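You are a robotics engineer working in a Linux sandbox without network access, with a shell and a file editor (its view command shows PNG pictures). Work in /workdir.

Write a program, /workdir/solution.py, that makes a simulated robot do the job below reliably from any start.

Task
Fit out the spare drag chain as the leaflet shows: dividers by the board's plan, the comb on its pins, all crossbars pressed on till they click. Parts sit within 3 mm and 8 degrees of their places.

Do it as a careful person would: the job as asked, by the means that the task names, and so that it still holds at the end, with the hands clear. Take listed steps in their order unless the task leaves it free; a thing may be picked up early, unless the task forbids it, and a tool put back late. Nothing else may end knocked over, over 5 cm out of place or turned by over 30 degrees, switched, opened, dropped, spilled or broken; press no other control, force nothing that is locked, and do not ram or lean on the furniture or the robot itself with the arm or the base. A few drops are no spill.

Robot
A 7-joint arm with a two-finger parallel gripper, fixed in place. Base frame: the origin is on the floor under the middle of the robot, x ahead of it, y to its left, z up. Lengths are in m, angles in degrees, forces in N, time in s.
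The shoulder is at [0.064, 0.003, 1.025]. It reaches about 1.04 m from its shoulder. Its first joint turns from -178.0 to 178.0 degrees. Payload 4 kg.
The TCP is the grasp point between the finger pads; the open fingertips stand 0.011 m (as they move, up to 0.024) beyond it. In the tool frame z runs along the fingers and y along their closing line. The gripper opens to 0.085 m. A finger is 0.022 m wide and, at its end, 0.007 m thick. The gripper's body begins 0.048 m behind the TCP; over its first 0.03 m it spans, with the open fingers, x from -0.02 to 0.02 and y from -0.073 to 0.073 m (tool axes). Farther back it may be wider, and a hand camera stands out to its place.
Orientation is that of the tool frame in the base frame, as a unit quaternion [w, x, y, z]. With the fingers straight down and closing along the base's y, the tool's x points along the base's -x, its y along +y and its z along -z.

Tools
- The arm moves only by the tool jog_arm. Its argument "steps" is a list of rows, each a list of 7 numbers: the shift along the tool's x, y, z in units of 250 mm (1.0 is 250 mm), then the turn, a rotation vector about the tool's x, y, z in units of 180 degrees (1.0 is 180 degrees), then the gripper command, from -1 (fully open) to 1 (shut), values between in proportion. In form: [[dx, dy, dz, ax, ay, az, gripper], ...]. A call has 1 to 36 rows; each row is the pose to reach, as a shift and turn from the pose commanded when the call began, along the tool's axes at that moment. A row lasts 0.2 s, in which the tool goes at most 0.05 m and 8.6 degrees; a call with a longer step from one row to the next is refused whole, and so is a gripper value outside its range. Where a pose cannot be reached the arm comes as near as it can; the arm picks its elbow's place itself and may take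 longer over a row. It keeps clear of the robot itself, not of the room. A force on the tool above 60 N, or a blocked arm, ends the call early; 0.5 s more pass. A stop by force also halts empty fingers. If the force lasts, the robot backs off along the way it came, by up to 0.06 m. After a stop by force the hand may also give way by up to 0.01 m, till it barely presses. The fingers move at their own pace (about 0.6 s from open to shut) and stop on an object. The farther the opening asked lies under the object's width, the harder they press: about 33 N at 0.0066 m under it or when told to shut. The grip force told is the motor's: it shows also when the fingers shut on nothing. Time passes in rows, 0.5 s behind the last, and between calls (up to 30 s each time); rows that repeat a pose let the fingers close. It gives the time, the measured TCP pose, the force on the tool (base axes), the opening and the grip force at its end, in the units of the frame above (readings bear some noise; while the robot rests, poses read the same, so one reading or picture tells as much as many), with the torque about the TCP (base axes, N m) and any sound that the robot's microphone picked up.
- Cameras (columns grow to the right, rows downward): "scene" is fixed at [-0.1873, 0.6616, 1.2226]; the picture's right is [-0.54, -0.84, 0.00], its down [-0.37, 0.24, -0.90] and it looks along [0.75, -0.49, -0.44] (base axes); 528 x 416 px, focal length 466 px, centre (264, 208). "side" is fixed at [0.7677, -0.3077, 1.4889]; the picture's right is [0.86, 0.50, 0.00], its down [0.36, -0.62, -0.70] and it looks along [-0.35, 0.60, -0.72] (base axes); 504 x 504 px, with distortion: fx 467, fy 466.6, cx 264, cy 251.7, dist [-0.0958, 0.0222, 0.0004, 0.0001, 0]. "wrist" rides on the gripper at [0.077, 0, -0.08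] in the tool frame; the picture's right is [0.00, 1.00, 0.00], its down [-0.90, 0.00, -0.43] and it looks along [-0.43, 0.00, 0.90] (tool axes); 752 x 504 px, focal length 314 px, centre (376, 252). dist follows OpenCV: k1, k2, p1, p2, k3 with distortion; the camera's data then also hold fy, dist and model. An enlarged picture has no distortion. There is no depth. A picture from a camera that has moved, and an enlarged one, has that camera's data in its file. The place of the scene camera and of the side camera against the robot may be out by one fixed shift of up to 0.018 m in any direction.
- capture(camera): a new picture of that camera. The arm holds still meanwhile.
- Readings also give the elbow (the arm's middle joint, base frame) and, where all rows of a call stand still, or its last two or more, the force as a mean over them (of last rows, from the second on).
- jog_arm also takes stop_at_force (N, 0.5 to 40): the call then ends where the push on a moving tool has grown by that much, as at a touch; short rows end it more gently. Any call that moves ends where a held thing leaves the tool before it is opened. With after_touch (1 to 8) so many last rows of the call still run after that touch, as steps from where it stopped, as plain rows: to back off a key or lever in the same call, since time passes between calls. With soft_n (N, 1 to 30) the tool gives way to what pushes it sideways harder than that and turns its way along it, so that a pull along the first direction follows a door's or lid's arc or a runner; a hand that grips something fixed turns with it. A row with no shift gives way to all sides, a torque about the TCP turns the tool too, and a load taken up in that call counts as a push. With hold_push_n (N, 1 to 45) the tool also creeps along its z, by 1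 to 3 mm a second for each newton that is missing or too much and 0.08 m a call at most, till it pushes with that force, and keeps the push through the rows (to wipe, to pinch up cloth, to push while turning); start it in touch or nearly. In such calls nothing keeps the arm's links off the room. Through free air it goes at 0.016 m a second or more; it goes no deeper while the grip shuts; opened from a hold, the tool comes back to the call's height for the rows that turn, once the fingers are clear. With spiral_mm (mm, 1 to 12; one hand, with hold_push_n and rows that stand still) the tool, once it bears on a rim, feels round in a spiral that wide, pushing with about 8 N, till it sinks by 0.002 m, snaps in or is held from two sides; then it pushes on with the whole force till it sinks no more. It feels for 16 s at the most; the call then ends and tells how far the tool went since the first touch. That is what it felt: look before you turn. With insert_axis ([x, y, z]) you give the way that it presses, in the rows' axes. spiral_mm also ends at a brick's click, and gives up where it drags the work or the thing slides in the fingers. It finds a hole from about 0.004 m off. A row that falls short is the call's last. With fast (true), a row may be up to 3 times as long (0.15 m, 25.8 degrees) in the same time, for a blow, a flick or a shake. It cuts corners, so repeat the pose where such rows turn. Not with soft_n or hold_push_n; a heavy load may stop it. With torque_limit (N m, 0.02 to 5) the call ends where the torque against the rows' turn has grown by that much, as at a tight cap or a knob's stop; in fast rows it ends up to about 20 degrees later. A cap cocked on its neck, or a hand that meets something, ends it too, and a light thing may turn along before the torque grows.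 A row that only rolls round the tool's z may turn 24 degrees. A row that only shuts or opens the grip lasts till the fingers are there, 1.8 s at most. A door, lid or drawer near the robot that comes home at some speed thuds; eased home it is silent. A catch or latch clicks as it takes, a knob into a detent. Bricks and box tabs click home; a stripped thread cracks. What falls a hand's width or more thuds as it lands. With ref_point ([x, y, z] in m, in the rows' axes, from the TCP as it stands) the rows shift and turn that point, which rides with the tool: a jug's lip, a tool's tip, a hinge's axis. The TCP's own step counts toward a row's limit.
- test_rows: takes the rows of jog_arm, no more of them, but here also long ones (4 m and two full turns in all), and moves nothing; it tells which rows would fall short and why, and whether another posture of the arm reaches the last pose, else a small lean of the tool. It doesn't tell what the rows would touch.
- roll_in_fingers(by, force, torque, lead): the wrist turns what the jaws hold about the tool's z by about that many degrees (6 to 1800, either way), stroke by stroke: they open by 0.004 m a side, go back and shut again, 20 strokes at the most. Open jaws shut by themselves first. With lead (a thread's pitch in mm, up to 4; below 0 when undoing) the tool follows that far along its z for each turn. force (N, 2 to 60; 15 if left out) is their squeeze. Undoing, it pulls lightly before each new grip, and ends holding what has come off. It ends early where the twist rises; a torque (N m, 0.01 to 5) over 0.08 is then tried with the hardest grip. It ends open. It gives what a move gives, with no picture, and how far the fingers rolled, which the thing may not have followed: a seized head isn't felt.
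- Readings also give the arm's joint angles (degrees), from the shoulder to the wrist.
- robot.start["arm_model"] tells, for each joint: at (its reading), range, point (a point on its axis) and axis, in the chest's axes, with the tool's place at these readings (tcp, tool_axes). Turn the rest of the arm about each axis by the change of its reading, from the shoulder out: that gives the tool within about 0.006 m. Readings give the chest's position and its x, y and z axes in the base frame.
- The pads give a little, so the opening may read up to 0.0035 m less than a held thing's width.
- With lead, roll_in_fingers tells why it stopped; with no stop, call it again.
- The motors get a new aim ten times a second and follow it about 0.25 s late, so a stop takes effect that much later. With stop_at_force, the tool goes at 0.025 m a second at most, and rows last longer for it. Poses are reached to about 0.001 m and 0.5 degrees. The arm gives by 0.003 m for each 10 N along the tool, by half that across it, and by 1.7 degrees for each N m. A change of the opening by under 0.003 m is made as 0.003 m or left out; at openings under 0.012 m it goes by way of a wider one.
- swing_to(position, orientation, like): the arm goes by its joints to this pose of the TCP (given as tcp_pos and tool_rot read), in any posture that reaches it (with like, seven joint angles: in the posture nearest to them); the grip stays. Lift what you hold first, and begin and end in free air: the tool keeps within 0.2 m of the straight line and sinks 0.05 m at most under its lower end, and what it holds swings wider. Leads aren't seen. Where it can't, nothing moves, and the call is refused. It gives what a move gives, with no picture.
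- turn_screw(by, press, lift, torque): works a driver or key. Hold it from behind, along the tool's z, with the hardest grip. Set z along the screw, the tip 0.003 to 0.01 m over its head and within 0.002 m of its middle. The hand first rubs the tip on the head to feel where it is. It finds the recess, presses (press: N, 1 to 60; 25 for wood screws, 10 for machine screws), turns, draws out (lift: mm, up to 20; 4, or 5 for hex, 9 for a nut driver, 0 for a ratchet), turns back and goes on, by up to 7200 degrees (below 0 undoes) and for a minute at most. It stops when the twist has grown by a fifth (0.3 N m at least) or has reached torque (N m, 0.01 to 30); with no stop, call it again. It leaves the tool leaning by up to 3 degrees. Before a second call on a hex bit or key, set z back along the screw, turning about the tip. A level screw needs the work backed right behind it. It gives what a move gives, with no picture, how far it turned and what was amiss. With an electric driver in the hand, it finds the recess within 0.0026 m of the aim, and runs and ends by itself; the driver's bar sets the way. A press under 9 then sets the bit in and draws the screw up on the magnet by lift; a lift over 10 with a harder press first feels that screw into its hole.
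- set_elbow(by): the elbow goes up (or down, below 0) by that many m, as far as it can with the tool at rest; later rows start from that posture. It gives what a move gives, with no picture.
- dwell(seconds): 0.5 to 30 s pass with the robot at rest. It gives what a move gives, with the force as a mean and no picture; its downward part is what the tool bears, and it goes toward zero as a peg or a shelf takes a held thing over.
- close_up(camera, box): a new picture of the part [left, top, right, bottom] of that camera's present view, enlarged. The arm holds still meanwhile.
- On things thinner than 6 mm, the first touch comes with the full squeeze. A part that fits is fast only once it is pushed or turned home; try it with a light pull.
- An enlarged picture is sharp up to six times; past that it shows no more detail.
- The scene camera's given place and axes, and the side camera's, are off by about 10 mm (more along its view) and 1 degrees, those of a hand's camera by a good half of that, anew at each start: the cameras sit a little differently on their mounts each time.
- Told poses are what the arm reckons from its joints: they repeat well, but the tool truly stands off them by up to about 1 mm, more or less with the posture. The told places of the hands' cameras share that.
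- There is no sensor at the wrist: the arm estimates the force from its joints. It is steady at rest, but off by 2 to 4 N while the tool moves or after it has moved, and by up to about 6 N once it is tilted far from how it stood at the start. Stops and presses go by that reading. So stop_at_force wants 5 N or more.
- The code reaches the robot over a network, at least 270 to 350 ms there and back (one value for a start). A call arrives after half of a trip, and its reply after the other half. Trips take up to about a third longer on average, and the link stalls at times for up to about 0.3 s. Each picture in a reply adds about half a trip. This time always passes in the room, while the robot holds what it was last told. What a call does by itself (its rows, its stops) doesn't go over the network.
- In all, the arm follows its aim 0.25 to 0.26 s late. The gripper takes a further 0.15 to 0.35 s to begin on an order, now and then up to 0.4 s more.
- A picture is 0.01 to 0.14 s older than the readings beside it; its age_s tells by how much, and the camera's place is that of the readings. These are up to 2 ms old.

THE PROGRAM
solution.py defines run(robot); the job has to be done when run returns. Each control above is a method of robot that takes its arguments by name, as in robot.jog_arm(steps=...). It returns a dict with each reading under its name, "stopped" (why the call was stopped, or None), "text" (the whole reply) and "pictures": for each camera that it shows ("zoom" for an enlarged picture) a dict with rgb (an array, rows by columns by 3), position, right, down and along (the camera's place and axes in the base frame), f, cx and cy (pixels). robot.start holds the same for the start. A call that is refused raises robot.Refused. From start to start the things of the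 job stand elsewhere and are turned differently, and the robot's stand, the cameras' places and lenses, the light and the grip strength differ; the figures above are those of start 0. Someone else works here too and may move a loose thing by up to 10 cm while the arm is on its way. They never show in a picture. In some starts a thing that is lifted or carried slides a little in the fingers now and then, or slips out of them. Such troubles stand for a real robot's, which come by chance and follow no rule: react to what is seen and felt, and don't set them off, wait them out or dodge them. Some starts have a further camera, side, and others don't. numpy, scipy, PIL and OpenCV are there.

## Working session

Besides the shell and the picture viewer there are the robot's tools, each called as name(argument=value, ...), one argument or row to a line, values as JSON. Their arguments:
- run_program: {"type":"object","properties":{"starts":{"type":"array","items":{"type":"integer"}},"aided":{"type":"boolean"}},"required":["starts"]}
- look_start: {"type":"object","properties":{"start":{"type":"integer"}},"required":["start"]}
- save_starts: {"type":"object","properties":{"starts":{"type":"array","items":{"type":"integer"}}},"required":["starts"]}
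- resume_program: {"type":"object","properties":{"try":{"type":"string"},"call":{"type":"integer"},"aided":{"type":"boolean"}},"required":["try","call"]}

Start 0 reads:
time_s: 0.0
tcp_pos: [0.4487, 0.0392, 1.0717]
tool_rot: [0.001, 0.001, 1.0, 0.0]
contact_force: [0.0, 0.0, 0.0]
ft_torque: [0.0, 0.0, 0.0]
width: 0.0853
gripper_force: 0.0
joint angles: [129.6, -36.8, 85.3, 90.9, 36.7, 92.0, 136.0]
elbow: [0.2259, -0.1831, 1.3659]
chest position: [-0.0, -0.0, 1.0248]
chest axes: [[1.0, 0.0, 0.0], [0.0, 1.0, 0.0], [0.0, 0.0, 1.0]]
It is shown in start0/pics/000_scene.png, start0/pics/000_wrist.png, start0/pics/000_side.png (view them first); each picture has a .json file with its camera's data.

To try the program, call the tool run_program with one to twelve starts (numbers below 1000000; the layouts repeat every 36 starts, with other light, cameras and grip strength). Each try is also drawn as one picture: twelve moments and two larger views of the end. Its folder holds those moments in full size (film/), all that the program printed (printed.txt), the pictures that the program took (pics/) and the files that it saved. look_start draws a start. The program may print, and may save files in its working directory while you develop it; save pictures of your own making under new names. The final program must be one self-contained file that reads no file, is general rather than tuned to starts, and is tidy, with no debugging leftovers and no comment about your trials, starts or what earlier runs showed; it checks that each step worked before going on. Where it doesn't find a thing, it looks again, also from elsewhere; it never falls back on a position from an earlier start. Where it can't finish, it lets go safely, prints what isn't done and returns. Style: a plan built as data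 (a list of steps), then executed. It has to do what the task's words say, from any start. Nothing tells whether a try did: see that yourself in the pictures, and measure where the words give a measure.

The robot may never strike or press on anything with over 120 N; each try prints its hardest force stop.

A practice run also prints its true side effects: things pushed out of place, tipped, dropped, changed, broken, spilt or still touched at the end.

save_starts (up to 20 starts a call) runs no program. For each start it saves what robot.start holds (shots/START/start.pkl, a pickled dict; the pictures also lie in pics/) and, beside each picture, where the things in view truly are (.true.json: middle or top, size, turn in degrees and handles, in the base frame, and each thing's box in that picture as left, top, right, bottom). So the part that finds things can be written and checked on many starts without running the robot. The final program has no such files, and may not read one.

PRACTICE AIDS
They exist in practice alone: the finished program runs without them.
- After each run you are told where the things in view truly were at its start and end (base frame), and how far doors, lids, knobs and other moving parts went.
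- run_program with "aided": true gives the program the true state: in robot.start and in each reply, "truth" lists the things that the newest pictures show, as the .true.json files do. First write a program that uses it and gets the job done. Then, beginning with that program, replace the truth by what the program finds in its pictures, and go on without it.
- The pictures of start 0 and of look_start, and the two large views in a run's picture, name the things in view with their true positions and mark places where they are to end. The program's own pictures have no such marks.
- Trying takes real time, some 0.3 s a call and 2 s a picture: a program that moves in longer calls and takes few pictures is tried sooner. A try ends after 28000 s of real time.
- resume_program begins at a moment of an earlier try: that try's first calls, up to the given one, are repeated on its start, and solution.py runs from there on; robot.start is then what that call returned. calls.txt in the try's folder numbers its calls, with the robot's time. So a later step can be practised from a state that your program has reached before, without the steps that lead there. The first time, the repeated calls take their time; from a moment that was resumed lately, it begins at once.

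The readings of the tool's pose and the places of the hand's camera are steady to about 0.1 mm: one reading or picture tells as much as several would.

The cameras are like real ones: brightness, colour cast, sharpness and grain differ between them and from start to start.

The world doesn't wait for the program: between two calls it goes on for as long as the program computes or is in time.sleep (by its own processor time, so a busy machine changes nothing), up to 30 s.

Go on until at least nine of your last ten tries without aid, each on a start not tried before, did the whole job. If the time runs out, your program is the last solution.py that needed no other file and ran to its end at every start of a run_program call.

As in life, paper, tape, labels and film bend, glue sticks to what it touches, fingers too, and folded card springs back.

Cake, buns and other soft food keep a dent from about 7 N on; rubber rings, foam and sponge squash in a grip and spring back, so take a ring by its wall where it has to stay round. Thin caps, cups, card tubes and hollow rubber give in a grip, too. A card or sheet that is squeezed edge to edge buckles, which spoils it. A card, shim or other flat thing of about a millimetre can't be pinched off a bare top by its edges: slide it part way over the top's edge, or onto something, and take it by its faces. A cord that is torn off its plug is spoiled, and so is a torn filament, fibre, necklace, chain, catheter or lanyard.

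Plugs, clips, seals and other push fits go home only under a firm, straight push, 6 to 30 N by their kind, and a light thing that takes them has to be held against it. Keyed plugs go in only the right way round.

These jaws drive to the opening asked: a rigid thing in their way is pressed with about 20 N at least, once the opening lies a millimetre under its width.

```bash
cd /workdir; ls -laR . | head -60; for f in start0/pics/*.json; do echo $f; cat $f; echo; done; nproc; free -g; python3 -V
```

```text
.:
total 16
drwxr-xr-x  4 agent agent 4096 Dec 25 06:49 .
drwxr-xr-x 22 root  root  4096 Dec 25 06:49 ..
drwxr-xr-x  2 agent agent 4096 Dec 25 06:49 pics
drwxr-xr-x  3 agent agent 4096 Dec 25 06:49 start0

./pics:
total 8
drwxr-xr-x 2 agent agent 4096 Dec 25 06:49 .
drwxr-xr-x 4 agent agent 4096 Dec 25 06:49 ..

./start0:
total 12
drwxr-xr-x 3 agent agent 4096 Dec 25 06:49 .
drwxr-xr-x 4 agent agent 4096 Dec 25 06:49 ..
drwxr-xr-x 2 agent agent 4096 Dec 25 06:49 pics

./start0/pics:
total 1304
drwxr-xr-x 2 agent agent   4096 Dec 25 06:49 .
drwxr-xr-x 3 agent agent   4096 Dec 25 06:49 ..
-rw-r--r-- 1 agent agent    199 Jan  1  1970 000_scene.json
-rw-r--r-- 1 agent agent 311285 Jan  1  1970 000_scene.png
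-rw-r--r-- 1 agent agent    276 Jan  1  1970 000_side.json
-rw-r--r-- 1 agent agent 421524 Jan  1  1970 000_side.png
-rw-r--r-- 1 agent agent    196 Jan  1  1970 000_wrist.json
-rw-r--r-- 1 agent agent 577547 Jan  1  1970 000_wrist.png
start0/pics/000_scene.json
{"position": [-0.1873, 0.6616, 1.2226], "right": [-0.5444, -0.8388, 0.0], "down": [-0.3701, 0.2402, -0.8974], "along": [0.7528, -0.4885, -0.4412], "f": 466.2, "cx": 264.0, "cy": 208.0, "age_s": 0.12}
start0/pics/000_side.json
{"position": [0.7677, -0.3077, 1.4889], "right": [0.8642, 0.5032, 0.0], "down": [0.3612, -0.6203, -0.6963], "along": [-0.3503, 0.6017, -0.7178], "f": 467.0, "cx": 264.0, "cy": 251.7, "fy": 466.6, "dist": [-0.0958, 0.0222, 0.0004, 0.0001, 0], "model": "radial", "age_s": 0.131}
start0/pics/000_wrist.json
{"position": [0.3715, 0.0388, 1.1521], "right": [0.0014, 1.0, -0.001], "down": [0.9021, -0.0008, 0.4316], "along": [0.4316, -0.0014, -0.9021], "f": 314.4, "cx": 376.0, "cy": 252.0, "age_s": 0.119}
2
               total        used        free      shared  buff/cache   available
Mem:               3           0           3           0           0           3
Swap:              0           0           0
Python 3.13.15
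```

View /workdir/start0/pics/000_scene.png

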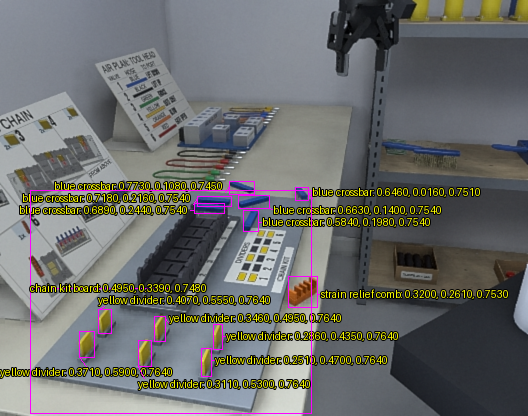

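View /workdir/start0/pics/000_wrist.png

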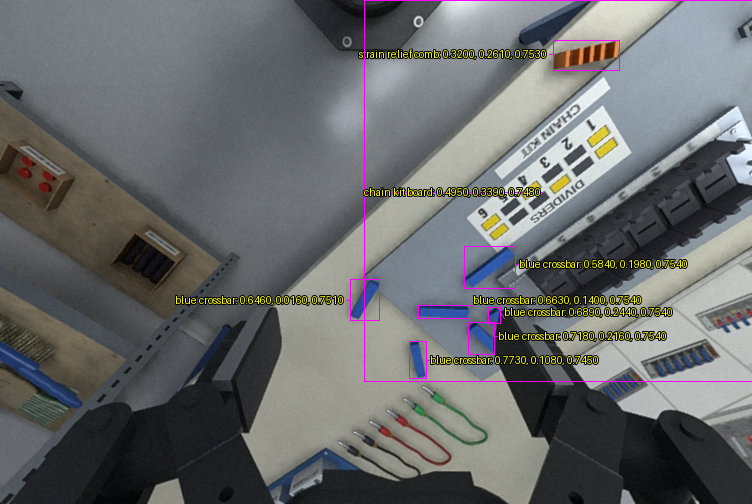

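View /workdir/start0/pics/000_side.png

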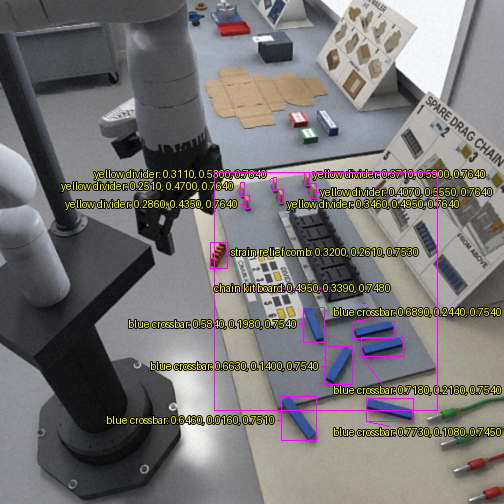

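save_starts(
  starts=[0,1,2,3,4,5,6,7,8,9,10,11,12,13,14,15,16,17,18,19],
)

```text
shots/0: start.pkl, pics/000_scene.true.json, pics/000_wrist.true.json, pics/000_side.true.json
shots/1: start.pkl, pics/000_scene.true.json, pics/000_wrist.true.json, pics/000_side.true.json
shots/2: start.pkl, pics/000_scene.true.json, pics/000_wrist.true.json, pics/000_side.true.json
shots/3: start.pkl, pics/000_scene.true.json, pics/000_wrist.true.json, pics/000_side.true.json
shots/4: start.pkl, pics/000_scene.true.json, pics/000_wrist.true.json, pics/000_side.true.json
shots/5: start.pkl, pics/000_scene.true.json, pics/000_wrist.true.json, pics/000_side.true.json
shots/6: start.pkl, pics/000_scene.true.json, pics/000_wrist.true.json, pics/000_side.true.json
shots/7: start.pkl, pics/000_scene.true.json, pics/000_wrist.true.json, pics/000_side.true.json
shots/8: start.pkl, pics/000_scene.true.json, pics/000_wrist.true.json, pics/000_side.true.json
shots/9: start.pkl, pics/000_scene.true.json, pics/000_wrist.true.json, pics/000_side.true.json
shots/10: start.pkl, pics/000_scene.true.json, pics/000_wrist.true.json, pics/000_side.true.json
shots/11: start.pkl, pics/000_scene.true.json, pics/000_wrist.true.json, pics/000_side.true.json
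shots/12: start.pkl, pics/000_scene.true.json, pics/000_wrist.true.json, pics/000_side.true.json
shots/13: start.pkl, pics/000_scene.true.json, pics/000_wrist.true.json, pics/000_side.true.json
shots/14: start.pkl, pics/000_scene.true.json, pics/000_wrist.true.json, pics/000_side.true.json
shots/15: start.pkl, pics/000_scene.true.json, pics/000_wrist.true.json, pics/000_side.true.json
shots/16: start.pkl, pics/000_scene.true.json, pics/000_wrist.true.json, pics/000_side.true.json
shots/17: start.pkl, pics/000_scene.true.json, pics/000_wrist.true.json, pics/000_side.true.json
shots/18: start.pkl, pics/000_scene.true.json, pics/000_wrist.true.json, pics/000_side.true.json
shots/19: start.pkl, pics/000_scene.true.json, pics/000_wrist.true.json, pics/000_side.true.json
```

look_start(
  start=1,
)

```text
time_s: 0.0
tcp_pos: [0.2273, 0.422, 1.0132]
tool_rot: [0.0, 0.001, 1.0, 0.0]
contact_force: [0.0, 0.0, 0.0]
ft_torque: [0.0, 0.0, 0.0]
width: 0.0852
gripper_force: 0.0
joint angles: [67.2, 21.5, -1.4, 85.8, 0.5, 72.7, 111.3]
elbow: [0.1248, 0.14, 1.416]
chest position: [-0.0, 0.0001, 1.0247]
chest axes: [[1.0, 0.0, 0.0], [0.0, 1.0, 0.0], [0.0, 0.0, 1.0]]
pictures: runs/002_start1/pics/000_scene.png, runs/002_start1/pics/000_wrist.png, runs/002_start1/pics/000_side.png
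```

```bash
cd /workdir; ls shots/0 shots/0/pics; cat shots/0/pics/000_side.true.json; echo; python3 -c "
import pickle
s=pickle.load(open('shots/0/start.pkl','rb'))
for k,v in s.items():
    if k=='pictures':
        for c,p in v.items(): print(c,{a:(b if a!='rgb' else b.shape) for a,b in p.items()})
    else: print(k,repr(v))
"; python3 -c "import cv2,scipy,numpy;print(cv2.__version__,scipy.__version__,numpy.__version__)"; pip list 2>/dev/null
```

```text
shots/0:
pics
start.pkl

shots/0/pics:
000_scene.json
000_scene.png
000_scene.true.json
000_side.json
000_side.png
000_side.true.json
000_wrist.json
000_wrist.png
000_wrist.true.json
{"time_s": 0.0, "things": [{"name": "yellow divider", "centre": [0.407, 0.555, 0.764], "size": [0.024, 0.004, 0.031], "yaw": -45.0, "tilt": 0, "foot_top_z": [0.749, 0.78], "box": [310, 183, 316, 198]}, {"name": "yellow divider", "centre": [0.371, 0.59, 0.764], "size": [0.024, 0.004, 0.031], "yaw": -45.0, "tilt": 0, "foot_top_z": [0.749, 0.78], "box": [304, 172, 309, 185]}, {"name": "yellow divider", "centre": [0.346, 0.495, 0.764], "size": [0.024, 0.004, 0.031], "yaw": -45.0, "tilt": 0, "foot_top_z": [0.749, 0.78], "box": [278, 189, 283, 203]}, {"name": "yellow divider", "centre": [0.311, 0.53, 0.764], "size": [0.024, 0.004, 0.031], "yaw": -45.0, "tilt": 0, "foot_top_z": [0.749, 0.78], "box": [273, 177, 276, 190]}, {"name": "yellow divider", "centre": [0.286, 0.435, 0.764], "size": [0.024, 0.004, 0.031], "yaw": -45.0, "tilt": 0, "foot_top_z": [0.749, 0.78], "box": [244, 195, 249, 208]}, {"name": "yellow divider", "centre": [0.251, 0.47, 0.764], "size": [0.024, 0.004, 0.031], "yaw": -45.0, "tilt": 0, "foot_top_z": [0.749, 0.78], "box": [240, 182, 244, 196]}, {"name": "strain relief comb", "centre": [0.32, 0.261, 0.753], "size": [0.016, 0.054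, 0.026], "yaw": -169.0, "tilt": 0, "foot_top_z": [0.74, 0.766], "box": [210, 242, 227, 268]}, {"name": "blue crossbar", "centre": [0.689, 0.244, 0.754], "size": [0.016, 0.076, 0.011], "yaw": -45.0, "tilt": 0, "foot_top_z": [0.749, 0.76], "box": [353, 321, 394, 338]}, {"name": "blue crossbar", "centre": [0.718, 0.216, 0.754], "size": [0.016, 0.076, 0.011], "yaw": -45.0, "tilt": 0, "foot_top_z": [0.749, 0.76], "box": [361, 337, 403, 356]}, {"name": "blue crossbar", "centre": [0.773, 0.108, 0.745], "size": [0.016, 0.076, 0.011], "yaw": -77.0, "tilt": 0, "foot_top_z": [0.74, 0.751], "box": [366, 398, 413, 421]}, {"name": "blue crossbar", "centre": [0.584, 0.198, 0.754], "size": [0.016, 0.076, 0.011], "yaw": -135.0, "tilt": 0, "foot_top_z": [0.749, 0.76], "box": [303, 307, 324, 342]}, {"name": "blue crossbar", "centre": [0.663, 0.14, 0.754], "size": [0.016, 0.076, 0.011], "yaw": -2.0, "tilt": 0, "foot_top_z": [0.749, 0.76], "box": [325, 346, 352, 384]}, {"name": "blue crossbar", "centre": [0.646, 0.016, 0.751], "size": [0.016, 0.076, 0.011], "yaw": -115.0, "tilt": 8, "foot_top_z": [0.74, 0.762], "box": [281, 396, 316, 440]}, {"name": "chain kit board", "centre": [0.495, 0.339, 0.748], "size": [0.62, 0.3, 0.016], "yaw": -45.0, "tilt": 0, "foot_top_z": [0.74, 0.756], "box": [214, 172, 437, 410]}]}
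stopped None
text 'time_s: 0.0\ntcp_pos: [0.4487, 0.0392, 1.0717]\ntool_rot: [0.001, 0.001, 1.0, 0.0]\ncontact_force: [0.0, 0.0, 0.0]\nft_torque: [0.0, 0.0, 0.0]\nwidth: 0.0853\ngripper_force: 0.0\njoint angles: [129.6, -36.8, 85.3, 90.9, 36.7, 92.0, 136.0]\nelbow: [0.2259, -0.1831, 1.3659]\nchest position: [-0.0, -0.0, 1.0248]\nchest axes: [[1.0, 0.0, 0.0], [0.0, 1.0, 0.0], [0.0, 0.0, 1.0]]'
time_s 0.0
tcp_pos [0.4487, 0.0392, 1.0717]
tool_rot [0.001, 0.001, 1.0, 0.0]
contact_force [0.0, 0.0, 0.0]
ft_torque [0.0, 0.0, 0.0]
width 0.0853
gripper_force 0.0
joint angles [129.6, -36.8, 85.3, 90.9, 36.7, 92.0, 136.0]
elbow [0.2259, -0.1831, 1.3659]
chest position [-0.0, -0.0, 1.0248]
chest axes [[1.0, 0.0, 0.0], [0.0, 1.0, 0.0], [0.0, 0.0, 1.0]]
scene {'position': array([-0.1873,  0.6616,  1.2226]), 'right': array([-0.5444, -0.8388,  0.    ]), 'down': array([-0.3701,  0.2402, -0.8974]), 'along': array([ 0.7528, -0.4885, -0.4412]), 'f': 466.2, 'cx': 264.0, 'cy': 208.0, 'age_s': 0.12, 'rgb': (416, 528, 3)}
wrist {'position': array([0.3715, 0.0388, 1.1521]), 'right': array([ 0.0014,  1.    , -0.001 ]), 'down': array([ 9.021e-01, -8.000e-04,  4.316e-01]), 'along': array([ 0.4316, -0.0014, -0.9021]), 'f': 314.4, 'cx': 376.0, 'cy': 252.0, 'age_s': 0.119, 'rgb': (504, 752, 3)}
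side {'position': array([ 0.7677, -0.3077,  1.4889]), 'right': array([0.8642, 0.5032, 0.    ]), 'down': array([ 0.3612, -0.6203, -0.6963]), 'along': array([-0.3503,  0.6017, -0.7178]), 'f': 467.0, 'cx': 264.0, 'cy': 251.7, 'fy': 466.6, 'dist': array([-0.0958,  0.0222,  0.0004,  0.0001,  0.    ]), 'model': 'radial', 'age_s': 0.131, 'rgb': (504, 504, 3)}
arm_model {'at': [129.63, -36.75, 85.27, 90.87, 36.67, 92.05, 136.01], 'range': [[-175.0, 175.0], [-126.0, 126.0], [-175.0, 175.0], [2.0, 145.0], [-175.0, 175.0], [-117.0, 117.0], [-175.0, 175.0]], 'point': [[0.06, 0.0, -0.1284], [0.0641, 0.0034, 0.0], [0.1493, -0.0895, 0.1686], [0.226, -0.1828, 0.3409], [0.3723, -0.0347, 0.3525], [0.4484, 0.0389, 0.3564], [0.4485, 0.0391, 0.189]], 'axis': [[0.0, 0.0, 1.0], [-0.7702, -0.6378, 0.0], [-0.3817, 0.4609, -0.8012], [-0.5728, 0.5624, 0.5963], [-0.7196, -0.6934, -0.0372], [-0.6939, 0.7201, -0.0005], [-0.0014, -0.0006, 1.0]], 'slides': [False, False, False, False, False, False, False], 'tcp': [0.4487, 0.0392, 0.0469], 'tool_axes': [[-1.0, 0.001, -0.0014], [0.001, 1.0, 0.0006], [0.0014, 0.0006, -1.0]]}
4.12.0 1.16.1 2.3.5
```

View /workdir/runs/002_start1/pics/000_wrist.png

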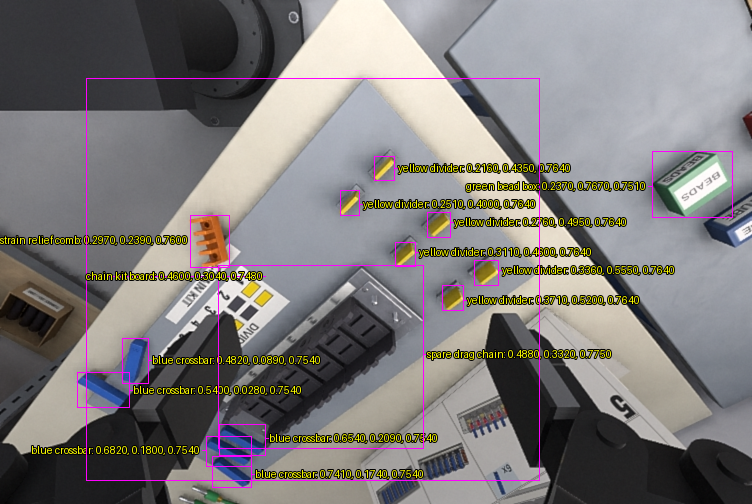

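View /workdir/runs/002_start1/pics/000_scene.png

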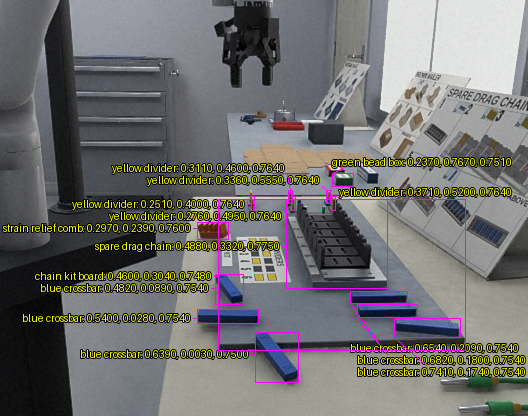

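save_starts(
  starts=[20,21,22,23,24,25,26,27,28,29,30,31,32,33,34,35,36,37,38,39],
)

```text
shots/20: start.pkl, pics/000_scene.true.json, pics/000_wrist.true.json, pics/000_side.true.json
shots/21: start.pkl, pics/000_scene.true.json, pics/000_wrist.true.json, pics/000_side.true.json
shots/22: start.pkl, pics/000_scene.true.json, pics/000_wrist.true.json, pics/000_side.true.json
shots/23: start.pkl, pics/000_scene.true.json, pics/000_wrist.true.json, pics/000_side.true.json
shots/24: start.pkl, pics/000_scene.true.json, pics/000_wrist.true.json, pics/000_side.true.json
shots/25: start.pkl, pics/000_scene.true.json, pics/000_wrist.true.json, pics/000_side.true.json
shots/26: start.pkl, pics/000_scene.true.json, pics/000_wrist.true.json, pics/000_side.true.json
shots/27: start.pkl, pics/000_scene.true.json, pics/000_wrist.true.json, pics/000_side.true.json
shots/28: start.pkl, pics/000_scene.true.json, pics/000_wrist.true.json, pics/000_side.true.json
shots/29: start.pkl, pics/000_scene.true.json, pics/000_wrist.true.json, pics/000_side.true.json
shots/30: start.pkl, pics/000_scene.true.json, pics/000_wrist.true.json, pics/000_side.true.json
shots/31: start.pkl, pics/000_scene.true.json, pics/000_wrist.true.json, pics/000_side.true.json
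shots/32: start.pkl, pics/000_scene.true.json, pics/000_wrist.true.json, pics/000_side.true.json
shots/33: start.pkl, pics/000_scene.true.json, pics/000_wrist.true.json, pics/000_side.true.json
shots/34: start.pkl, pics/000_scene.true.json, pics/000_wrist.true.json, pics/000_side.true.json
shots/35: start.pkl, pics/000_scene.true.json, pics/000_wrist.true.json, pics/000_side.true.json
shots/36: start.pkl, pics/000_scene.true.json, pics/000_wrist.true.json, pics/000_side.true.json
shots/37: start.pkl, pics/000_scene.true.json, pics/000_wrist.true.json, pics/000_side.true.json
shots/38: start.pkl, pics/000_scene.true.json, pics/000_wrist.true.json, pics/000_side.true.json
shots/39: start.pkl, pics/000_scene.true.json, pics/000_wrist.true.json, pics/000_side.true.json
```

```bash
cd /workdir; cat > tab.py <<'E'
import pickle,json,glob,numpy as np,sys
for i in range(40):
    try: s=pickle.load(open(f'shots/{i}/start.pkl','rb'))
    except: continue
    T={}
    for f in glob.glob(f'shots/{i}/pics/*.true.json'):
        for t in json.load(open(f))['things']:
            T[(t['name'],tuple(t['centre']))]=t
    b=[t for t in T.values() if t['name']=='chain kit board']
    print(i,s['tcp_pos'],s['tool_rot'],list(s['pictures']), s['joint angles'])
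    if not b: print('  no board'); continue
    b=b[0]; y=np.radians(b['yaw']); R=np.array([[np.cos(y),np.sin(y)],[-np.sin(y),np.cos(y)]])
    print('  board',b['centre'],b['yaw'],b['size'])
    for t in sorted(T.values(),key=lambda t:t['name']):
        if t is b: continue
        p=R@(np.array(t['centre'][:2])-b['centre'][:2])
        if t['name']=='yellow divider' and i>2: continue
        print('    ',t['name'],np.round(p,3),t['centre'][2],(t['yaw']-b['yaw']+180)%360-180,t['tilt'],t['size'] if i<3 or 'chain' in t['name'] else '')
E
python3 tab.py
```

```text
0 [0.4487, 0.0392, 1.0717] [0.001, 0.001, 1.0, 0.0] ['scene', 'wrist', 'side'] [129.6, -36.8, 85.3, 90.9, 36.7, 92.0, 136.0]
  board [0.495, 0.339, 0.748] -45.0 [0.62, 0.3, 0.016]
     blue crossbar [0.204 0.07 ] 0.754 0.0 0 [0.016, 0.076, 0.011]
     blue crossbar [0.245 0.071] 0.754 0.0 0 [0.016, 0.076, 0.011]
     blue crossbar [0.36  0.033] 0.745 -32.0 0 [0.016, 0.076, 0.011]
     blue crossbar [ 0.163 -0.037] 0.754 -90.0 0 [0.016, 0.076, 0.011]
     blue crossbar [ 0.26  -0.022] 0.754 43.0 0 [0.016, 0.076, 0.011]
     blue crossbar [ 0.335 -0.122] 0.751 -70.0 8 [0.016, 0.076, 0.011]
     strain relief comb [-0.069 -0.179] 0.753 -124.0 0 [0.016, 0.054, 0.026]
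     yellow divider [-0.215  0.091] 0.764 0.0 0 [0.024, 0.004, 0.031]
     yellow divider [-0.265  0.09 ] 0.764 0.0 0 [0.024, 0.004, 0.031]
     yellow divider [-0.216  0.005] 0.764 0.0 0 [0.024, 0.004, 0.031]
     yellow divider [-0.265  0.005] 0.764 0.0 0 [0.024, 0.004, 0.031]
     yellow divider [-0.216 -0.08 ] 0.764 0.0 0 [0.024, 0.004, 0.031]
     yellow divider [-0.265 -0.08 ] 0.764 0.0 0 [0.024, 0.004, 0.031]
1 [0.2273, 0.422, 1.0132] [0.0, 0.001, 1.0, 0.0] ['scene', 'wrist', 'side'] [67.2, 21.5, -1.4, 85.8, 0.5, 72.7, 111.3]
  board [0.46, 0.304, 0.748] -45.0 [0.62, 0.3, 0.016]
     blue crossbar [0.204 0.07 ] 0.754 0.0 0 [0.016, 0.076, 0.011]
     blue crossbar [0.245 0.069] 0.754 0.0 0 [0.016, 0.076, 0.011]
     blue crossbar [0.291 0.107] 0.754 167.0 0 [0.016, 0.076, 0.011]
     blue crossbar [ 0.168 -0.136] 0.754 -73.0 0 [0.016, 0.076, 0.011]
     blue crossbar [ 0.252 -0.139] 0.754 -5.0 0 [0.016, 0.076, 0.011]
     blue crossbar [ 0.339 -0.086] 0.75 112.0 8 [0.016, 0.076, 0.011]
     green bead box [-0.485  0.17 ] 0.751 0.0 0 [0.05, 0.045, 0.022]
     spare drag chain [-0.    0.04] 0.775 0.0 0 [0.33, 0.11, 0.052]
     strain relief comb [-0.069 -0.161] 0.76 145.0 15 [0.016, 0.054, 0.026]
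     yellow divider [-0.216  0.09 ] 0.764 0.0 0 [0.024, 0.004, 0.031]
     yellow divider [-0.265  0.09 ] 0.764 0.0 0 [0.024, 0.004, 0.031]
     yellow divider [-0.216  0.005] 0.764 0.0 0 [0.024, 0.004, 0.031]
     yellow divider [-0.265  0.005] 0.764 0.0 0 [0.024, 0.004, 0.031]
     yellow divider [-0.216 -0.08 ] 0.764 0.0 0 [0.024, 0.004, 0.031]
     yellow divider [-0.265 -0.08 ] 0.764 0.0 0 [0.024, 0.004, 0.031]
2 [0.4507, 0.304, 1.0396] [0.0, 0.0, 1.0, 0.0] ['scene', 'wrist', 'side'] [31.7, 26.6, -10.1, 73.4, 4.6, 80.3, 138.6]
  board [0.389, 0.445, 0.748] -45.0 [0.62, 0.3, 0.016]
     blue crossbar [0.204 0.07 ] 0.754 0.0 0 [0.016, 0.076, 0.011]
     blue crossbar [0.245 0.071] 0.754 0.0 0 [0.016, 0.076, 0.011]
     blue crossbar [0.321 0.076] 0.752 136.0 12 [0.016, 0.076, 0.011]
     blue crossbar [ 0.156 -0.086] 0.754 -106.0 0 [0.016, 0.076, 0.011]
     blue crossbar [ 0.225 -0.148] 0.754 92.0 0 [0.016, 0.076, 0.011]
     blue crossbar [ 0.299 -0.134] 0.754 -14.0 0 [0.016, 0.076, 0.011]
     green hose plug [0.395 0.116] 0.747 0.0 90 [0.014, 0.014, 0.062]
     spare drag chain [-0.001  0.04 ] 0.775 0.0 0 [0.33, 0.11, 0.052]
     strain relief comb [-0.051 -0.143] 0.762 59.0 0 [0.016, 0.054, 0.026]
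     yellow divider [-0.215  0.091] 0.764 0.0 0 [0.024, 0.004, 0.031]
     yellow divider [-0.265  0.09 ] 0.764 0.0 0 [0.024, 0.004, 0.031]
     yellow divider [-0.216  0.005] 0.764 0.0 0 [0.024, 0.004, 0.031]
     yellow divider [-0.265  0.005] 0.764 0.0 0 [0.024, 0.004, 0.031]
     yellow divider [-0.216 -0.08 ] 0.764 0.0 0 [0.024, 0.004, 0.031]
     yellow divider [-0.265 -0.08 ] 0.764 0.0 0 [0.024, 0.004, 0.031]
3 [0.0581, 0.4164, 1.0951] [0.0, 0.0, 1.0, 0.0] ['scene', 'wrist', 'side'] [89.0, 14.3, -1.4, 80.9, 0.3, 84.9, 89.6]
  no board
4 [0.1245, 0.4606, 1.0202] [0.0, 0.0, 1.0, 0.0] ['scene', 'wrist', 'side'] [80.3, 22.7, -2.3, 82.7, 1.0, 74.6, 97.3]
  no board
5 [0.0887, 0.3655, 1.0923] [0.0, 0.0, 1.0, 0.0] ['scene', 'wrist', 'side'] [84.0, 7.5, -1.5, 89.8, 0.2, 82.7, 94.5]
  no board
6 [0.1743, 0.4249, 1.0176] [0.0, 0.0, 1.0, -0.001] ['scene', 'wrist', 'side'] [73.4, 19.6, -2.0, 87.9, 0.8, 72.6, 104.5]
  board [0.318, 0.445, 0.748] -45.0 [0.62, 0.3, 0.016]
     blue crossbar [0.178 0.146] 0.754 28.0 0 
     blue crossbar [0.258 0.073] 0.754 -134.0 0 
     blue crossbar [0.359 0.1  ] 0.745 41.0 0 
     blue crossbar [ 0.185 -0.091] 0.754 -67.0 0 
     blue crossbar [ 0.245 -0.059] 0.754 0.0 0 
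     blue crossbar [ 0.346 -0.022] 0.75 81.0 7 
     spare drag chain [-0.001  0.04 ] 0.775 0.0 0 [0.33, 0.11, 0.052]
     strain relief comb [-0.151 -0.075] 0.762 -14.0 0 
7 [0.5346, -0.0973, 1.0068] [0.0, 0.0, 1.0, 0.0] ['scene', 'wrist', 'side'] [13.9, 29.0, 41.7, 81.5, -19.4, 76.8, -151.4]
  no board
8 [0.538, 0.0079, 1.0327] [0.0, 0.001, 1.0, 0.0] ['scene', 'wrist', 'side'] [-34.5, 39.1, -68.1, 76.9, 35.9, 86.9, 149.6]
  no board
9 [0.4497, 0.305, 1.0666] [0.0, 0.0, 1.0, 0.0] ['scene', 'wrist', 'side'] [33.5, 25.9, -7.4, 69.3, 3.3, 84.9, 139.6]
  board [0.318, 0.445, 0.748] -45.0 [0.62, 0.3, 0.016]
     blue crossbar [0.205 0.071] 0.754 0.0 0 
     blue crossbar [0.24 0.18] 0.745 -89.0 0 
     blue crossbar [0.313 0.083] 0.754 -126.0 14 
     blue crossbar [ 0.169 -0.069] 0.754 104.0 0 
     blue crossbar [ 0.245 -0.059] 0.754 0.0 0 
     blue crossbar [ 0.288 -0.036] 0.754 0.0 0 
     green hose plug [0.395 0.117] 0.747 0.0 90 
     spare drag chain [-0.001  0.04 ] 0.775 0.0 0 [0.33, 0.11, 0.052]
     strain relief comb [-0.035 -0.168] 0.758 -128.0 14 
10 [0.2512, 0.3959, 1.0373] [0.0, 0.0, 1.0, 0.0] ['scene', 'wrist', 'side'] [62.3, 18.8, -2.4, 85.3, 0.8, 75.9, 115.3]
  board [0.424, 0.41, 0.748] -45.0 [0.62, 0.3, 0.016]
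     blue crossbar [0.111 0.145] 0.754 86.0 0 
     blue crossbar [0.25  0.177] 0.745 -84.0 0 
     blue crossbar [0.268 0.09 ] 0.754 76.0 0 
     blue crossbar [ 0.121 -0.063] 0.754 -83.0 0 
     blue crossbar [ 0.245 -0.06 ] 0.754 0.0 0 
     blue crossbar [ 0.308 -0.042] 0.754 -28.0 0 
     spare drag chain [0.001 0.04 ] 0.775 0.0 0 [0.33, 0.11, 0.052]
     strain relief comb [-0.07  -0.097] 0.762 -76.0 0 
11 [0.4597, 0.0099, 1.0875] [0.0, 0.0, 1.0, 0.0] ['scene', 'wrist', 'side'] [-47.3, 37.6, -90.9, 83.6, 37.8, 95.6, 140.5]
  no board
12 [0.3729, 0.2683, 1.0289] [-0.001, 0.0, 1.0, 0.0] ['scene', 'wrist', 'side'] [31.1, 16.1, -12.4, 91.2, 3.5, 73.2, 136.0]
  board [0.389, 0.445, 0.748] -45.0 [0.62, 0.3, 0.016]
     blue crossbar [0.199 0.041] 0.754 -178.0 0 
     blue crossbar [0.24  0.132] 0.754 176.0 0 
     blue crossbar [ 0.356 -0.001] 0.745 20.0 0 
     blue crossbar [ 0.129 -0.091] 0.754 29.0 0 
     blue crossbar [ 0.245 -0.059] 0.754 0.0 0 
     blue crossbar [ 0.307 -0.083] 0.754 116.0 0 
     spare drag chain [-0.001  0.04 ] 0.775 0.0 0 [0.33, 0.11, 0.052]
     strain relief comb [-0.086 -0.055] 0.762 -133.0 0 
13 [0.0726, 0.4536, 1.0546] [0.002, 0.0, 1.0, 0.0] ['scene', 'wrist', 'side'] [88.3, 20.0, 0.0, 80.2, 0.2, 79.7, 91.6]
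  no board
14 [0.3977, 0.1758, 1.066] [0.001, 0.0, 1.0, 0.001] ['scene', 'wrist', 'side'] [-4.5, 13.5, -40.2, 90.8, 8.8, 78.9, 143.3]
  board [0.354, 0.41, 0.748] -45.0 [0.62, 0.3, 0.016]
     blue crossbar [0.182 0.143] 0.754 121.0 0 
     blue crossbar [0.245 0.069] 0.754 0.0 0 
     blue crossbar [0.33  0.092] 0.748 -113.0 90 
     blue crossbar [ 0.202 -0.076] 0.754 -9.0 0 
     blue crossbar [ 0.268 -0.091] 0.754 -33.0 0 
     blue crossbar [ 0.368 -0.003] 0.745 159.0 0 
     spare drag chain [0.   0.04] 0.775 0.0 0 [0.33, 0.11, 0.052]
     strain relief comb [-0.023 -0.087] 0.762 163.0 0 
15 [0.4107, 0.3198, 1.032] [0.0, 0.0, 1.0, 0.0] ['scene', 'wrist', 'side'] [36.7, 23.9, -8.4, 79.0, 3.5, 77.3, 134.8]
  board [0.318, 0.375, 0.748] -45.0 [0.62, 0.3, 0.016]
     blue crossbar [0.206 0.07 ] 0.754 0.0 0 
     blue crossbar [0.245 0.07 ] 0.754 0.0 0 
     blue crossbar [0.327 0.042] 0.751 -149.0 12 
     blue crossbar [ 0.172 -0.108] 0.754 -144.0 0 
     blue crossbar [ 0.253 -0.123] 0.754 -90.0 0 
     blue crossbar [ 0.355 -0.044] 0.745 99.0 0 
     chain leaflet [0.06  0.296] 0.873 6.0 0 [0.42, 0.193, 0.265]
     spare drag chain [-0.    0.04] 0.775 0.0 0 [0.33, 0.11, 0.052]
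     strain relief comb [-0.049 -0.093] 0.762 87.0 0 
16 [0.472, 0.075, 1.0439] [0.0, 0.0, 1.0, 0.0] ['scene', 'wrist', 'side'] [-30.4, 27.1, -62.6, 87.0, 24.2, 80.6, 146.5]
  board [0.424, 0.339, 0.748] -45.0 [0.62, 0.3, 0.016]
     blue crossbar [0.205 0.071] 0.754 0.0 0 
     blue crossbar [0.245 0.071] 0.754 0.0 0 
     blue crossbar [0.285 0.07 ] 0.754 0.0 0 
     blue crossbar [ 0.192 -0.174] 0.745 77.0 0 
     blue crossbar [ 0.252 -0.038] 0.754 -170.0 0 
     blue crossbar [ 0.334 -0.028] 0.751 92.0 8 
     green hose plug [0.395 0.117] 0.747 0.0 90 
     spare drag chain [0.    0.041] 0.775 0.0 0 [0.33, 0.11, 0.052]
     strain relief comb [-0.151 -0.134] 0.762 40.0 0 
17 [0.4835, 0.1674, 1.0307] [0.0, -0.001, 1.0, 0.0] ['scene', 'wrist', 'side'] [-6.4, 27.0, -44.0, 82.2, 18.8, 78.3, 141.9]
  board [0.46, 0.375, 0.748] -45.0 [0.62, 0.3, 0.016]
     blue crossbar [0.213 0.036] 0.754 -32.0 0 
     blue crossbar [0.252 0.173] 0.751 34.0 9 
     blue crossbar [0.33 0.09] 0.751 55.0 9 
     blue crossbar [ 0.205 -0.061] 0.754 0.0 0 
     blue crossbar [ 0.245 -0.061] 0.754 0.0 0 
     blue crossbar [ 0.307 -0.069] 0.754 45.0 0 
     green hose plug [0.395 0.115] 0.747 0.0 90 
     spare drag chain [-0.    0.04] 0.775 0.0 0 [0.33, 0.11, 0.052]
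     strain relief comb [-0.078 -0.103] 0.762 -174.0 0 
18 [0.2818, 0.363, 1.0758] [0.0, 0.0, 1.0, 0.0] ['scene', 'wrist', 'side'] [58.5, 15.7, 0.1, 82.4, -0.1, 81.8, 121.7]
  board [0.389, 0.375, 0.748] -45.0 [0.62, 0.3, 0.016]
     blue crossbar [0.205 0.069] 0.754 0.0 0 
     blue crossbar [0.254 0.17 ] 0.751 41.0 10 
     blue crossbar [0.303 0.049] 0.754 -34.0 0 
     blue crossbar [ 0.135 -0.056] 0.754 119.0 0 
     blue crossbar [ 0.245 -0.06 ] 0.754 0.0 0 
     blue crossbar [ 0.33 -0.05] 0.751 46.0 10 
     chain leaflet [-0.091  0.286] 0.873 5.0 0 [0.42, 0.193, 0.265]
     spare drag chain [-0.    0.04] 0.775 0.0 0 [0.33, 0.11, 0.052]
     strain relief comb [-0.163 -0.103] 0.762 96.0 0 
19 [0.2062, 0.4113, 1.0486] [0.0, 0.0, 1.0, 0.0] ['scene', 'wrist', 'side'] [68.8, 18.0, -2.1, 84.4, 0.7, 77.6, 109.1]
  board [0.46, 0.445, 0.748] -45.0 [0.62, 0.3, 0.016]
     blue crossbar [0.197 0.076] 0.754 -178.0 0 
     blue crossbar [0.244 0.07 ] 0.754 0.0 0 
     blue crossbar [0.347 0.095] 0.745 -156.0 0 
     blue crossbar [ 0.173 -0.07 ] 0.754 102.0 0 
     blue crossbar [ 0.232 -0.13 ] 0.754 -131.0 0 
     blue crossbar [ 0.351 -0.066] 0.745 -158.0 0 
     spare drag chain [-0.001  0.04 ] 0.775 0.0 0 [0.33, 0.11, 0.052]
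     strain relief comb [-0.161 -0.061] 0.762 73.0 0 
20 [0.4586, -0.0369, 1.0656] [0.001, 0.0, 1.0, 0.0] ['scene', 'wrist', 'side'] [122.0, -44.5, 79.0, 90.1, 44.0, 97.6, 140.0]
  board [0.49, 0.09, 0.748] -90.0 [0.62, 0.3, 0.016]
     blue crossbar [0.2   0.113] 0.754 169.0 0 
     blue crossbar [0.245 0.07 ] 0.754 0.0 0 
     blue crossbar [0.318 0.078] 0.752 35.0 15 
     blue crossbar [ 0.151 -0.108] 0.754 -176.0 0 
     blue crossbar [ 0.245 -0.06 ] 0.754 0.0 0 
     blue crossbar [ 0.369 -0.103] 0.745 -35.0 0 
     green hose plug [0.395 0.116] 0.747 0.0 90 
     spare drag chain [0.   0.04] 0.775 0.0 0 [0.33, 0.11, 0.052]
     strain relief comb [-0.033 -0.136] 0.762 5.0 0 
21 [0.2919, 0.3558, 1.0452] [0.001, 0.0, 1.0, 0.0] ['scene', 'wrist', 'side'] [55.5, 16.4, -1.7, 87.1, 0.5, 76.3, 122.7]
  board [0.389, 0.445, 0.748] -45.0 [0.62, 0.3, 0.016]
     blue crossbar [0.204 0.07 ] 0.754 0.0 0 
     blue crossbar [0.243 0.107] 0.754 -6.0 0 
     blue crossbar [0.305 0.128] 0.754 -16.0 0 
     blue crossbar [ 0.204 -0.06 ] 0.754 0.0 0 
     blue crossbar [ 0.272 -0.061] 0.754 38.0 0 
     blue crossbar [ 0.362 -0.071] 0.745 -34.0 0 
     spare drag chain [-0.001  0.04 ] 0.775 0.0 0 [0.33, 0.11, 0.052]
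     strain relief comb [-0.084 -0.107] 0.762 33.0 0 
22 [0.4339, 0.1607, 1.0121] [0.0, 0.0, 1.0, 0.0] ['scene', 'wrist', 'side'] [-8.9, 20.9, -44.2, 93.8, 15.2, 71.5, 141.8]
  board [0.53, 0.375, 0.748] -45.0 [0.62, 0.3, 0.016]
     blue crossbar [0.206 0.07 ] 0.754 0.0 0 
     blue crossbar [0.245 0.07 ] 0.754 0.0 0 
     blue crossbar [0.313 0.025] 0.754 87.0 13 
     blue crossbar [ 0.115 -0.117] 0.754 89.0 0 
     blue crossbar [ 0.245 -0.06 ] 0.754 0.0 0 
     blue crossbar [ 0.303 -0.151] 0.754 28.0 14 
     spare drag chain [0.001 0.04 ] 0.775 0.0 0 [0.33, 0.11, 0.052]
     strain relief comb [-0.02  -0.061] 0.762 114.0 0 
23 [0.116, 0.4131, 1.0537] [0.0, 0.0, 1.0, 0.0] ['scene', 'wrist', 'side'] [79.8, 15.3, -3.0, 87.2, 0.8, 77.5, 97.1]
  board [0.424, 0.41, 0.748] -45.0 [0.62, 0.3, 0.016]
     blue crossbar [0.205 0.071] 0.754 0.0 0 
     blue crossbar [0.245 0.07 ] 0.754 0.0 0 
     blue crossbar [0.307 0.035] 0.754 118.0 0 
     blue crossbar [ 0.157 -0.123] 0.754 -121.0 0 
     blue crossbar [ 0.247 -0.151] 0.754 -57.0 19 
     blue crossbar [ 0.359 -0.045] 0.745 -69.0 0 
     spare drag chain [0.001 0.04 ] 0.775 0.0 0 [0.33, 0.11, 0.052]
     strain relief comb [-0.033 -0.172] 0.748 106.0 90 
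24 [0.454, 0.1225, 1.0122] [0.001, 0.0, 1.0, 0.001] ['scene', 'wrist', 'side'] [-19.0, 23.9, -51.9, 92.6, 19.5, 72.9, 143.7]
  board [0.389, 0.445, 0.748] -45.0 [0.62, 0.3, 0.016]
     blue crossbar [0.209 0.083] 0.754 176.0 0 
     blue crossbar [0.245 0.071] 0.754 0.0 0 
     blue crossbar [ 0.366 -0.028] 0.745 120.0 0 
     blue crossbar [ 0.113 -0.054] 0.754 63.0 0 
     blue crossbar [ 0.245 -0.059] 0.754 0.0 0 
     blue crossbar [ 0.276 -0.132] 0.754 -69.0 0 
     green hose plug [0.395 0.116] 0.747 0.0 90 
     spare drag chain [-0.001  0.04 ] 0.775 0.0 0 [0.33, 0.11, 0.052]
     strain relief comb [-0.136 -0.166] 0.759 153.0 13 
25 [0.4774, 0.2593, 1.0562] [-0.001, 0.0, 1.0, 0.001] ['scene', 'wrist', 'side'] [21.2, 26.5, -17.6, 71.5, 7.7, 83.2, 142.1]
  board [0.424, 0.41, 0.748] -45.0 [0.62, 0.3, 0.016]
     blue crossbar [0.205 0.071] 0.754 0.0 0 
     blue crossbar [0.245 0.07 ] 0.754 0.0 0 
     blue crossbar [0.315 0.057] 0.753 87.0 12 
     blue crossbar [ 0.089 -0.086] 0.754 -107.0 0 
     blue crossbar [ 0.245 -0.06 ] 0.754 0.0 0 
     blue crossbar [ 0.285 -0.06 ] 0.754 0.0 0 
     green hose plug [0.395 0.117] 0.747 0.0 90 
     spare drag chain [0.001 0.04 ] 0.775 0.0 0 [0.33, 0.11, 0.052]
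     strain relief comb [-0.035 -0.081] 0.762 -47.0 0 
26 [0.2635, 0.332, 1.0879] [0.0, 0.0, 1.0, 0.0] ['scene', 'wrist', 'side'] [57.4, 10.7, -1.1, 86.8, 0.2, 82.5, 121.5]
  board [0.495, 0.41, 0.748] -45.0 [0.62, 0.3, 0.016]
     blue crossbar [0.204 0.07 ] 0.754 0.0 0 
     blue crossbar [0.245 0.07 ] 0.754 0.0 0 
     blue crossbar [0.331 0.04 ] 0.751 54.0 9 
     blue crossbar [ 0.199 -0.16 ] 0.751 -105.0 21 
     blue crossbar [ 0.266 -0.054] 0.754 127.0 0 
     blue crossbar [ 0.295 -0.159] 0.753 -23.0 11 
     spare drag chain [0.   0.04] 0.775 0.0 0 [0.33, 0.11, 0.052]
     strain relief comb [-0.041 -0.148] 0.762 69.0 0 
27 [0.4596, -0.0141, 1.0884] [0.002, -0.001, 1.0, 0.0] ['scene', 'wrist', 'side'] [124.7, -40.8, 80.8, 86.7, 40.7, 98.3, 140.5]
  no board
28 [0.2371, 0.3942, 1.0376] [0.0, 0.0, 1.0, 0.0] ['scene', 'wrist', 'side'] [65.8, 17.7, 0.2, 86.8, -0.1, 75.5, 114.4]
  board [0.389, 0.445, 0.748] -45.0 [0.62, 0.3, 0.016]
     blue crossbar [0.185 0.156] 0.753 -56.0 17 
     blue crossbar [0.254 0.033] 0.754 -169.0 0 
     blue crossbar [0.294 0.15 ] 0.754 -103.0 0 
     blue crossbar [ 0.187 -0.057] 0.754 123.0 0 
     blue crossbar [ 0.245 -0.059] 0.754 0.0 0 
     blue crossbar [ 0.284 -0.059] 0.754 0.0 0 
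     spare drag chain [-0.001  0.04 ] 0.775 0.0 0 [0.33, 0.11, 0.052]
     strain relief comb [-0.064 -0.122] 0.762 -96.0 0 
29 [0.1331, 0.4403, 1.0765] [0.001, 0.0, 1.0, 0.0] ['scene', 'wrist', 'side'] [83.7, 18.5, 4.6, 78.4, -1.4, 83.1, 100.9]
  no board
30 [0.4591, 0.0552, 1.094] [0.0, 0.001, 1.0, 0.0] ['scene', 'wrist', 'side'] [-40.3, 34.5, -86.4, 82.0, 34.6, 94.5, 137.7]
  no board
31 [0.4388, 0.3208, 1.0574] [0.001, 0.0, 1.0, 0.0] ['scene', 'wrist', 'side'] [38.5, 26.0, -2.8, 70.6, 1.3, 83.3, 138.8]
  board [0.283, 0.41, 0.748] -45.0 [0.62, 0.3, 0.016]
     blue crossbar [0.204 0.07 ] 0.754 0.0 0 
     blue crossbar [0.245 0.07 ] 0.754 0.0 0 
     blue crossbar [0.285 0.07 ] 0.754 0.0 0 
     blue crossbar [ 0.174 -0.132] 0.754 -166.0 0 
     blue crossbar [ 0.242 -0.148] 0.754 134.0 0 
     blue crossbar [0.332 0.086] 0.745 -166.0 0 
     chain leaflet [0.123 0.315] 0.873 8.0 0 [0.42, 0.193, 0.265]
     spare drag chain [0.   0.04] 0.775 0.0 0 [0.33, 0.11, 0.052]
     strain relief comb [-0.123 -0.051] 0.762 87.0 0 
32 [0.5332, -0.108, 1.0065] [0.001, 0.0, 1.0, -0.001] ['scene', 'wrist', 'side'] [13.1, 29.2, 42.3, 81.5, -19.7, 76.7, -149.9]
  no board
33 [0.4592, -0.0257, 1.0496] [0.001, -0.001, 1.0, 0.0] ['scene', 'wrist', 'side'] [123.4, -45.3, 79.9, 92.5, 44.7, 95.4, 137.7]
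  no board
34 [0.2067, 0.4112, 1.0731] [0.0, 0.001, 1.0, 0.0] ['scene', 'wrist', 'side'] [70.3, 17.3, 0.1, 80.7, 0.0, 81.9, 109.7]
  board [0.424, 0.339, 0.748] -45.0 [0.62, 0.3, 0.016]
     blue crossbar [0.205 0.071] 0.754 0.0 0 
     blue crossbar [0.239 0.148] 0.754 67.0 0 
     blue crossbar [0.332 0.038] 0.75 -151.0 11 
     blue crossbar [ 0.173 -0.049] 0.754 80.0 0 
     blue crossbar [ 0.245 -0.059] 0.754 0.0 0 
     blue crossbar [ 0.319 -0.076] 0.753 -115.0 11 
     spare drag chain [0.    0.041] 0.775 0.0 0 [0.33, 0.11, 0.052]
     strain relief comb [-0.156 -0.144] 0.762 54.0 0 
35 [0.4574, 0.0479, 1.0435] [0.0, 0.0, 1.0, 0.0] ['scene', 'wrist', 'side'] [-36.8, 24.6, -63.8, 90.3, 22.4, 79.1, 150.7]
  board [0.53, 0.375, 0.748] -45.0 [0.62, 0.3, 0.016]
     blue crossbar [0.189 0.163] 0.748 -177.0 90 
     blue crossbar [0.226 0.046] 0.754 -62.0 0 
     blue crossbar [0.37 0.03] 0.745 -87.0 0 
     blue crossbar [ 0.193 -0.039] 0.754 -171.0 0 
     blue crossbar [ 0.245 -0.06 ] 0.754 0.0 0 
     blue crossbar [ 0.368 -0.054] 0.745 127.0 0 
     strain relief comb [-0.061 -0.12 ] 0.762 -92.0 0 
36 [0.4425, 0.077, 1.0948] [0.002, 0.001, 1.0, -0.001] ['scene', 'wrist', 'side'] [-39.2, 31.7, -85.7, 84.1, 31.8, 92.7, 135.8]
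  board [0.495, 0.339, 0.748] -45.0 [0.62, 0.3, 0.016]
     blue crossbar [0.204 0.07 ] 0.754 0.0 0 
     blue crossbar [0.245 0.071] 0.754 0.0 0 
     blue crossbar [0.36  0.033] 0.745 -32.0 0 
     blue crossbar [ 0.163 -0.037] 0.754 -90.0 0 
     blue crossbar [ 0.26  -0.022] 0.754 43.0 0 
     blue crossbar [ 0.335 -0.122] 0.751 -70.0 8 
     spare drag chain [-0.001  0.04 ] 0.775 0.0 0 [0.33, 0.11, 0.052]
     strain relief comb [-0.069 -0.179] 0.753 -124.0 0 
37 [0.3554, 0.2787, 1.069] [0.0, 0.0, 1.0, 0.0] ['scene', 'wrist', 'side'] [37.3, 13.6, -7.6, 86.7, 1.9, 79.8, 134.9]
  board [0.46, 0.304, 0.748] -45.0 [0.62, 0.3, 0.016]
     blue crossbar [0.204 0.07 ] 0.754 0.0 0 
     blue crossbar [0.245 0.069] 0.754 0.0 0 
     blue crossbar [0.291 0.107] 0.754 167.0 0 
     blue crossbar [ 0.168 -0.136] 0.754 -73.0 0 
     blue crossbar [ 0.252 -0.139] 0.754 -5.0 0 
     blue crossbar [ 0.339 -0.086] 0.75 112.0 8 
     spare drag chain [-0.    0.04] 0.775 0.0 0 [0.33, 0.11, 0.052]
     strain relief comb [-0.069 -0.161] 0.76 145.0 15 
38 [0.4254, 0.1763, 1.0496] [0.0, 0.0, 1.0, 0.0] ['scene', 'wrist', 'side'] [-0.8, 17.1, -35.4, 89.0, 10.0, 77.1, 144.3]
  board [0.389, 0.445, 0.748] -45.0 [0.62, 0.3, 0.016]
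     blue crossbar [0.204 0.07 ] 0.754 0.0 0 
     blue crossbar [0.245 0.071] 0.754 0.0 0 
     blue crossbar [0.321 0.076] 0.752 136.0 12 
     blue crossbar [ 0.156 -0.086] 0.754 -106.0 0 
     blue crossbar [ 0.225 -0.148] 0.754 92.0 0 
     blue crossbar [ 0.299 -0.134] 0.754 -14.0 0 
     spare drag chain [-0.001  0.04 ] 0.775 0.0 0 [0.33, 0.11, 0.052]
     strain relief comb [-0.051 -0.143] 0.762 59.0 0 
39 [0.4392, 0.138, 1.0137] [0.0, -0.001, 1.0, 0.0] ['scene', 'wrist', 'side'] [-11.5, 20.0, -42.7, 94.1, 14.2, 71.4, 146.0]
  board [0.495, 0.41, 0.748] -45.0 [0.62, 0.3, 0.016]
     blue crossbar [0.204 0.07 ] 0.754 0.0 0 
     blue crossbar [0.245 0.07 ] 0.754 0.0 0 
     blue crossbar [0.337 0.06 ] 0.751 97.0 8 
     blue crossbar [ 0.157 -0.065] 0.754 -124.0 0 
     blue crossbar [ 0.247 -0.146] 0.754 -6.0 0 
     blue crossbar [ 0.273 -0.047] 0.754 -53.0 0 
     spare drag chain [0.   0.04] 0.775 0.0 0 [0.33, 0.11, 0.052]
     strain relief comb [-0.165 -0.176] 0.753 99.0 0 
```

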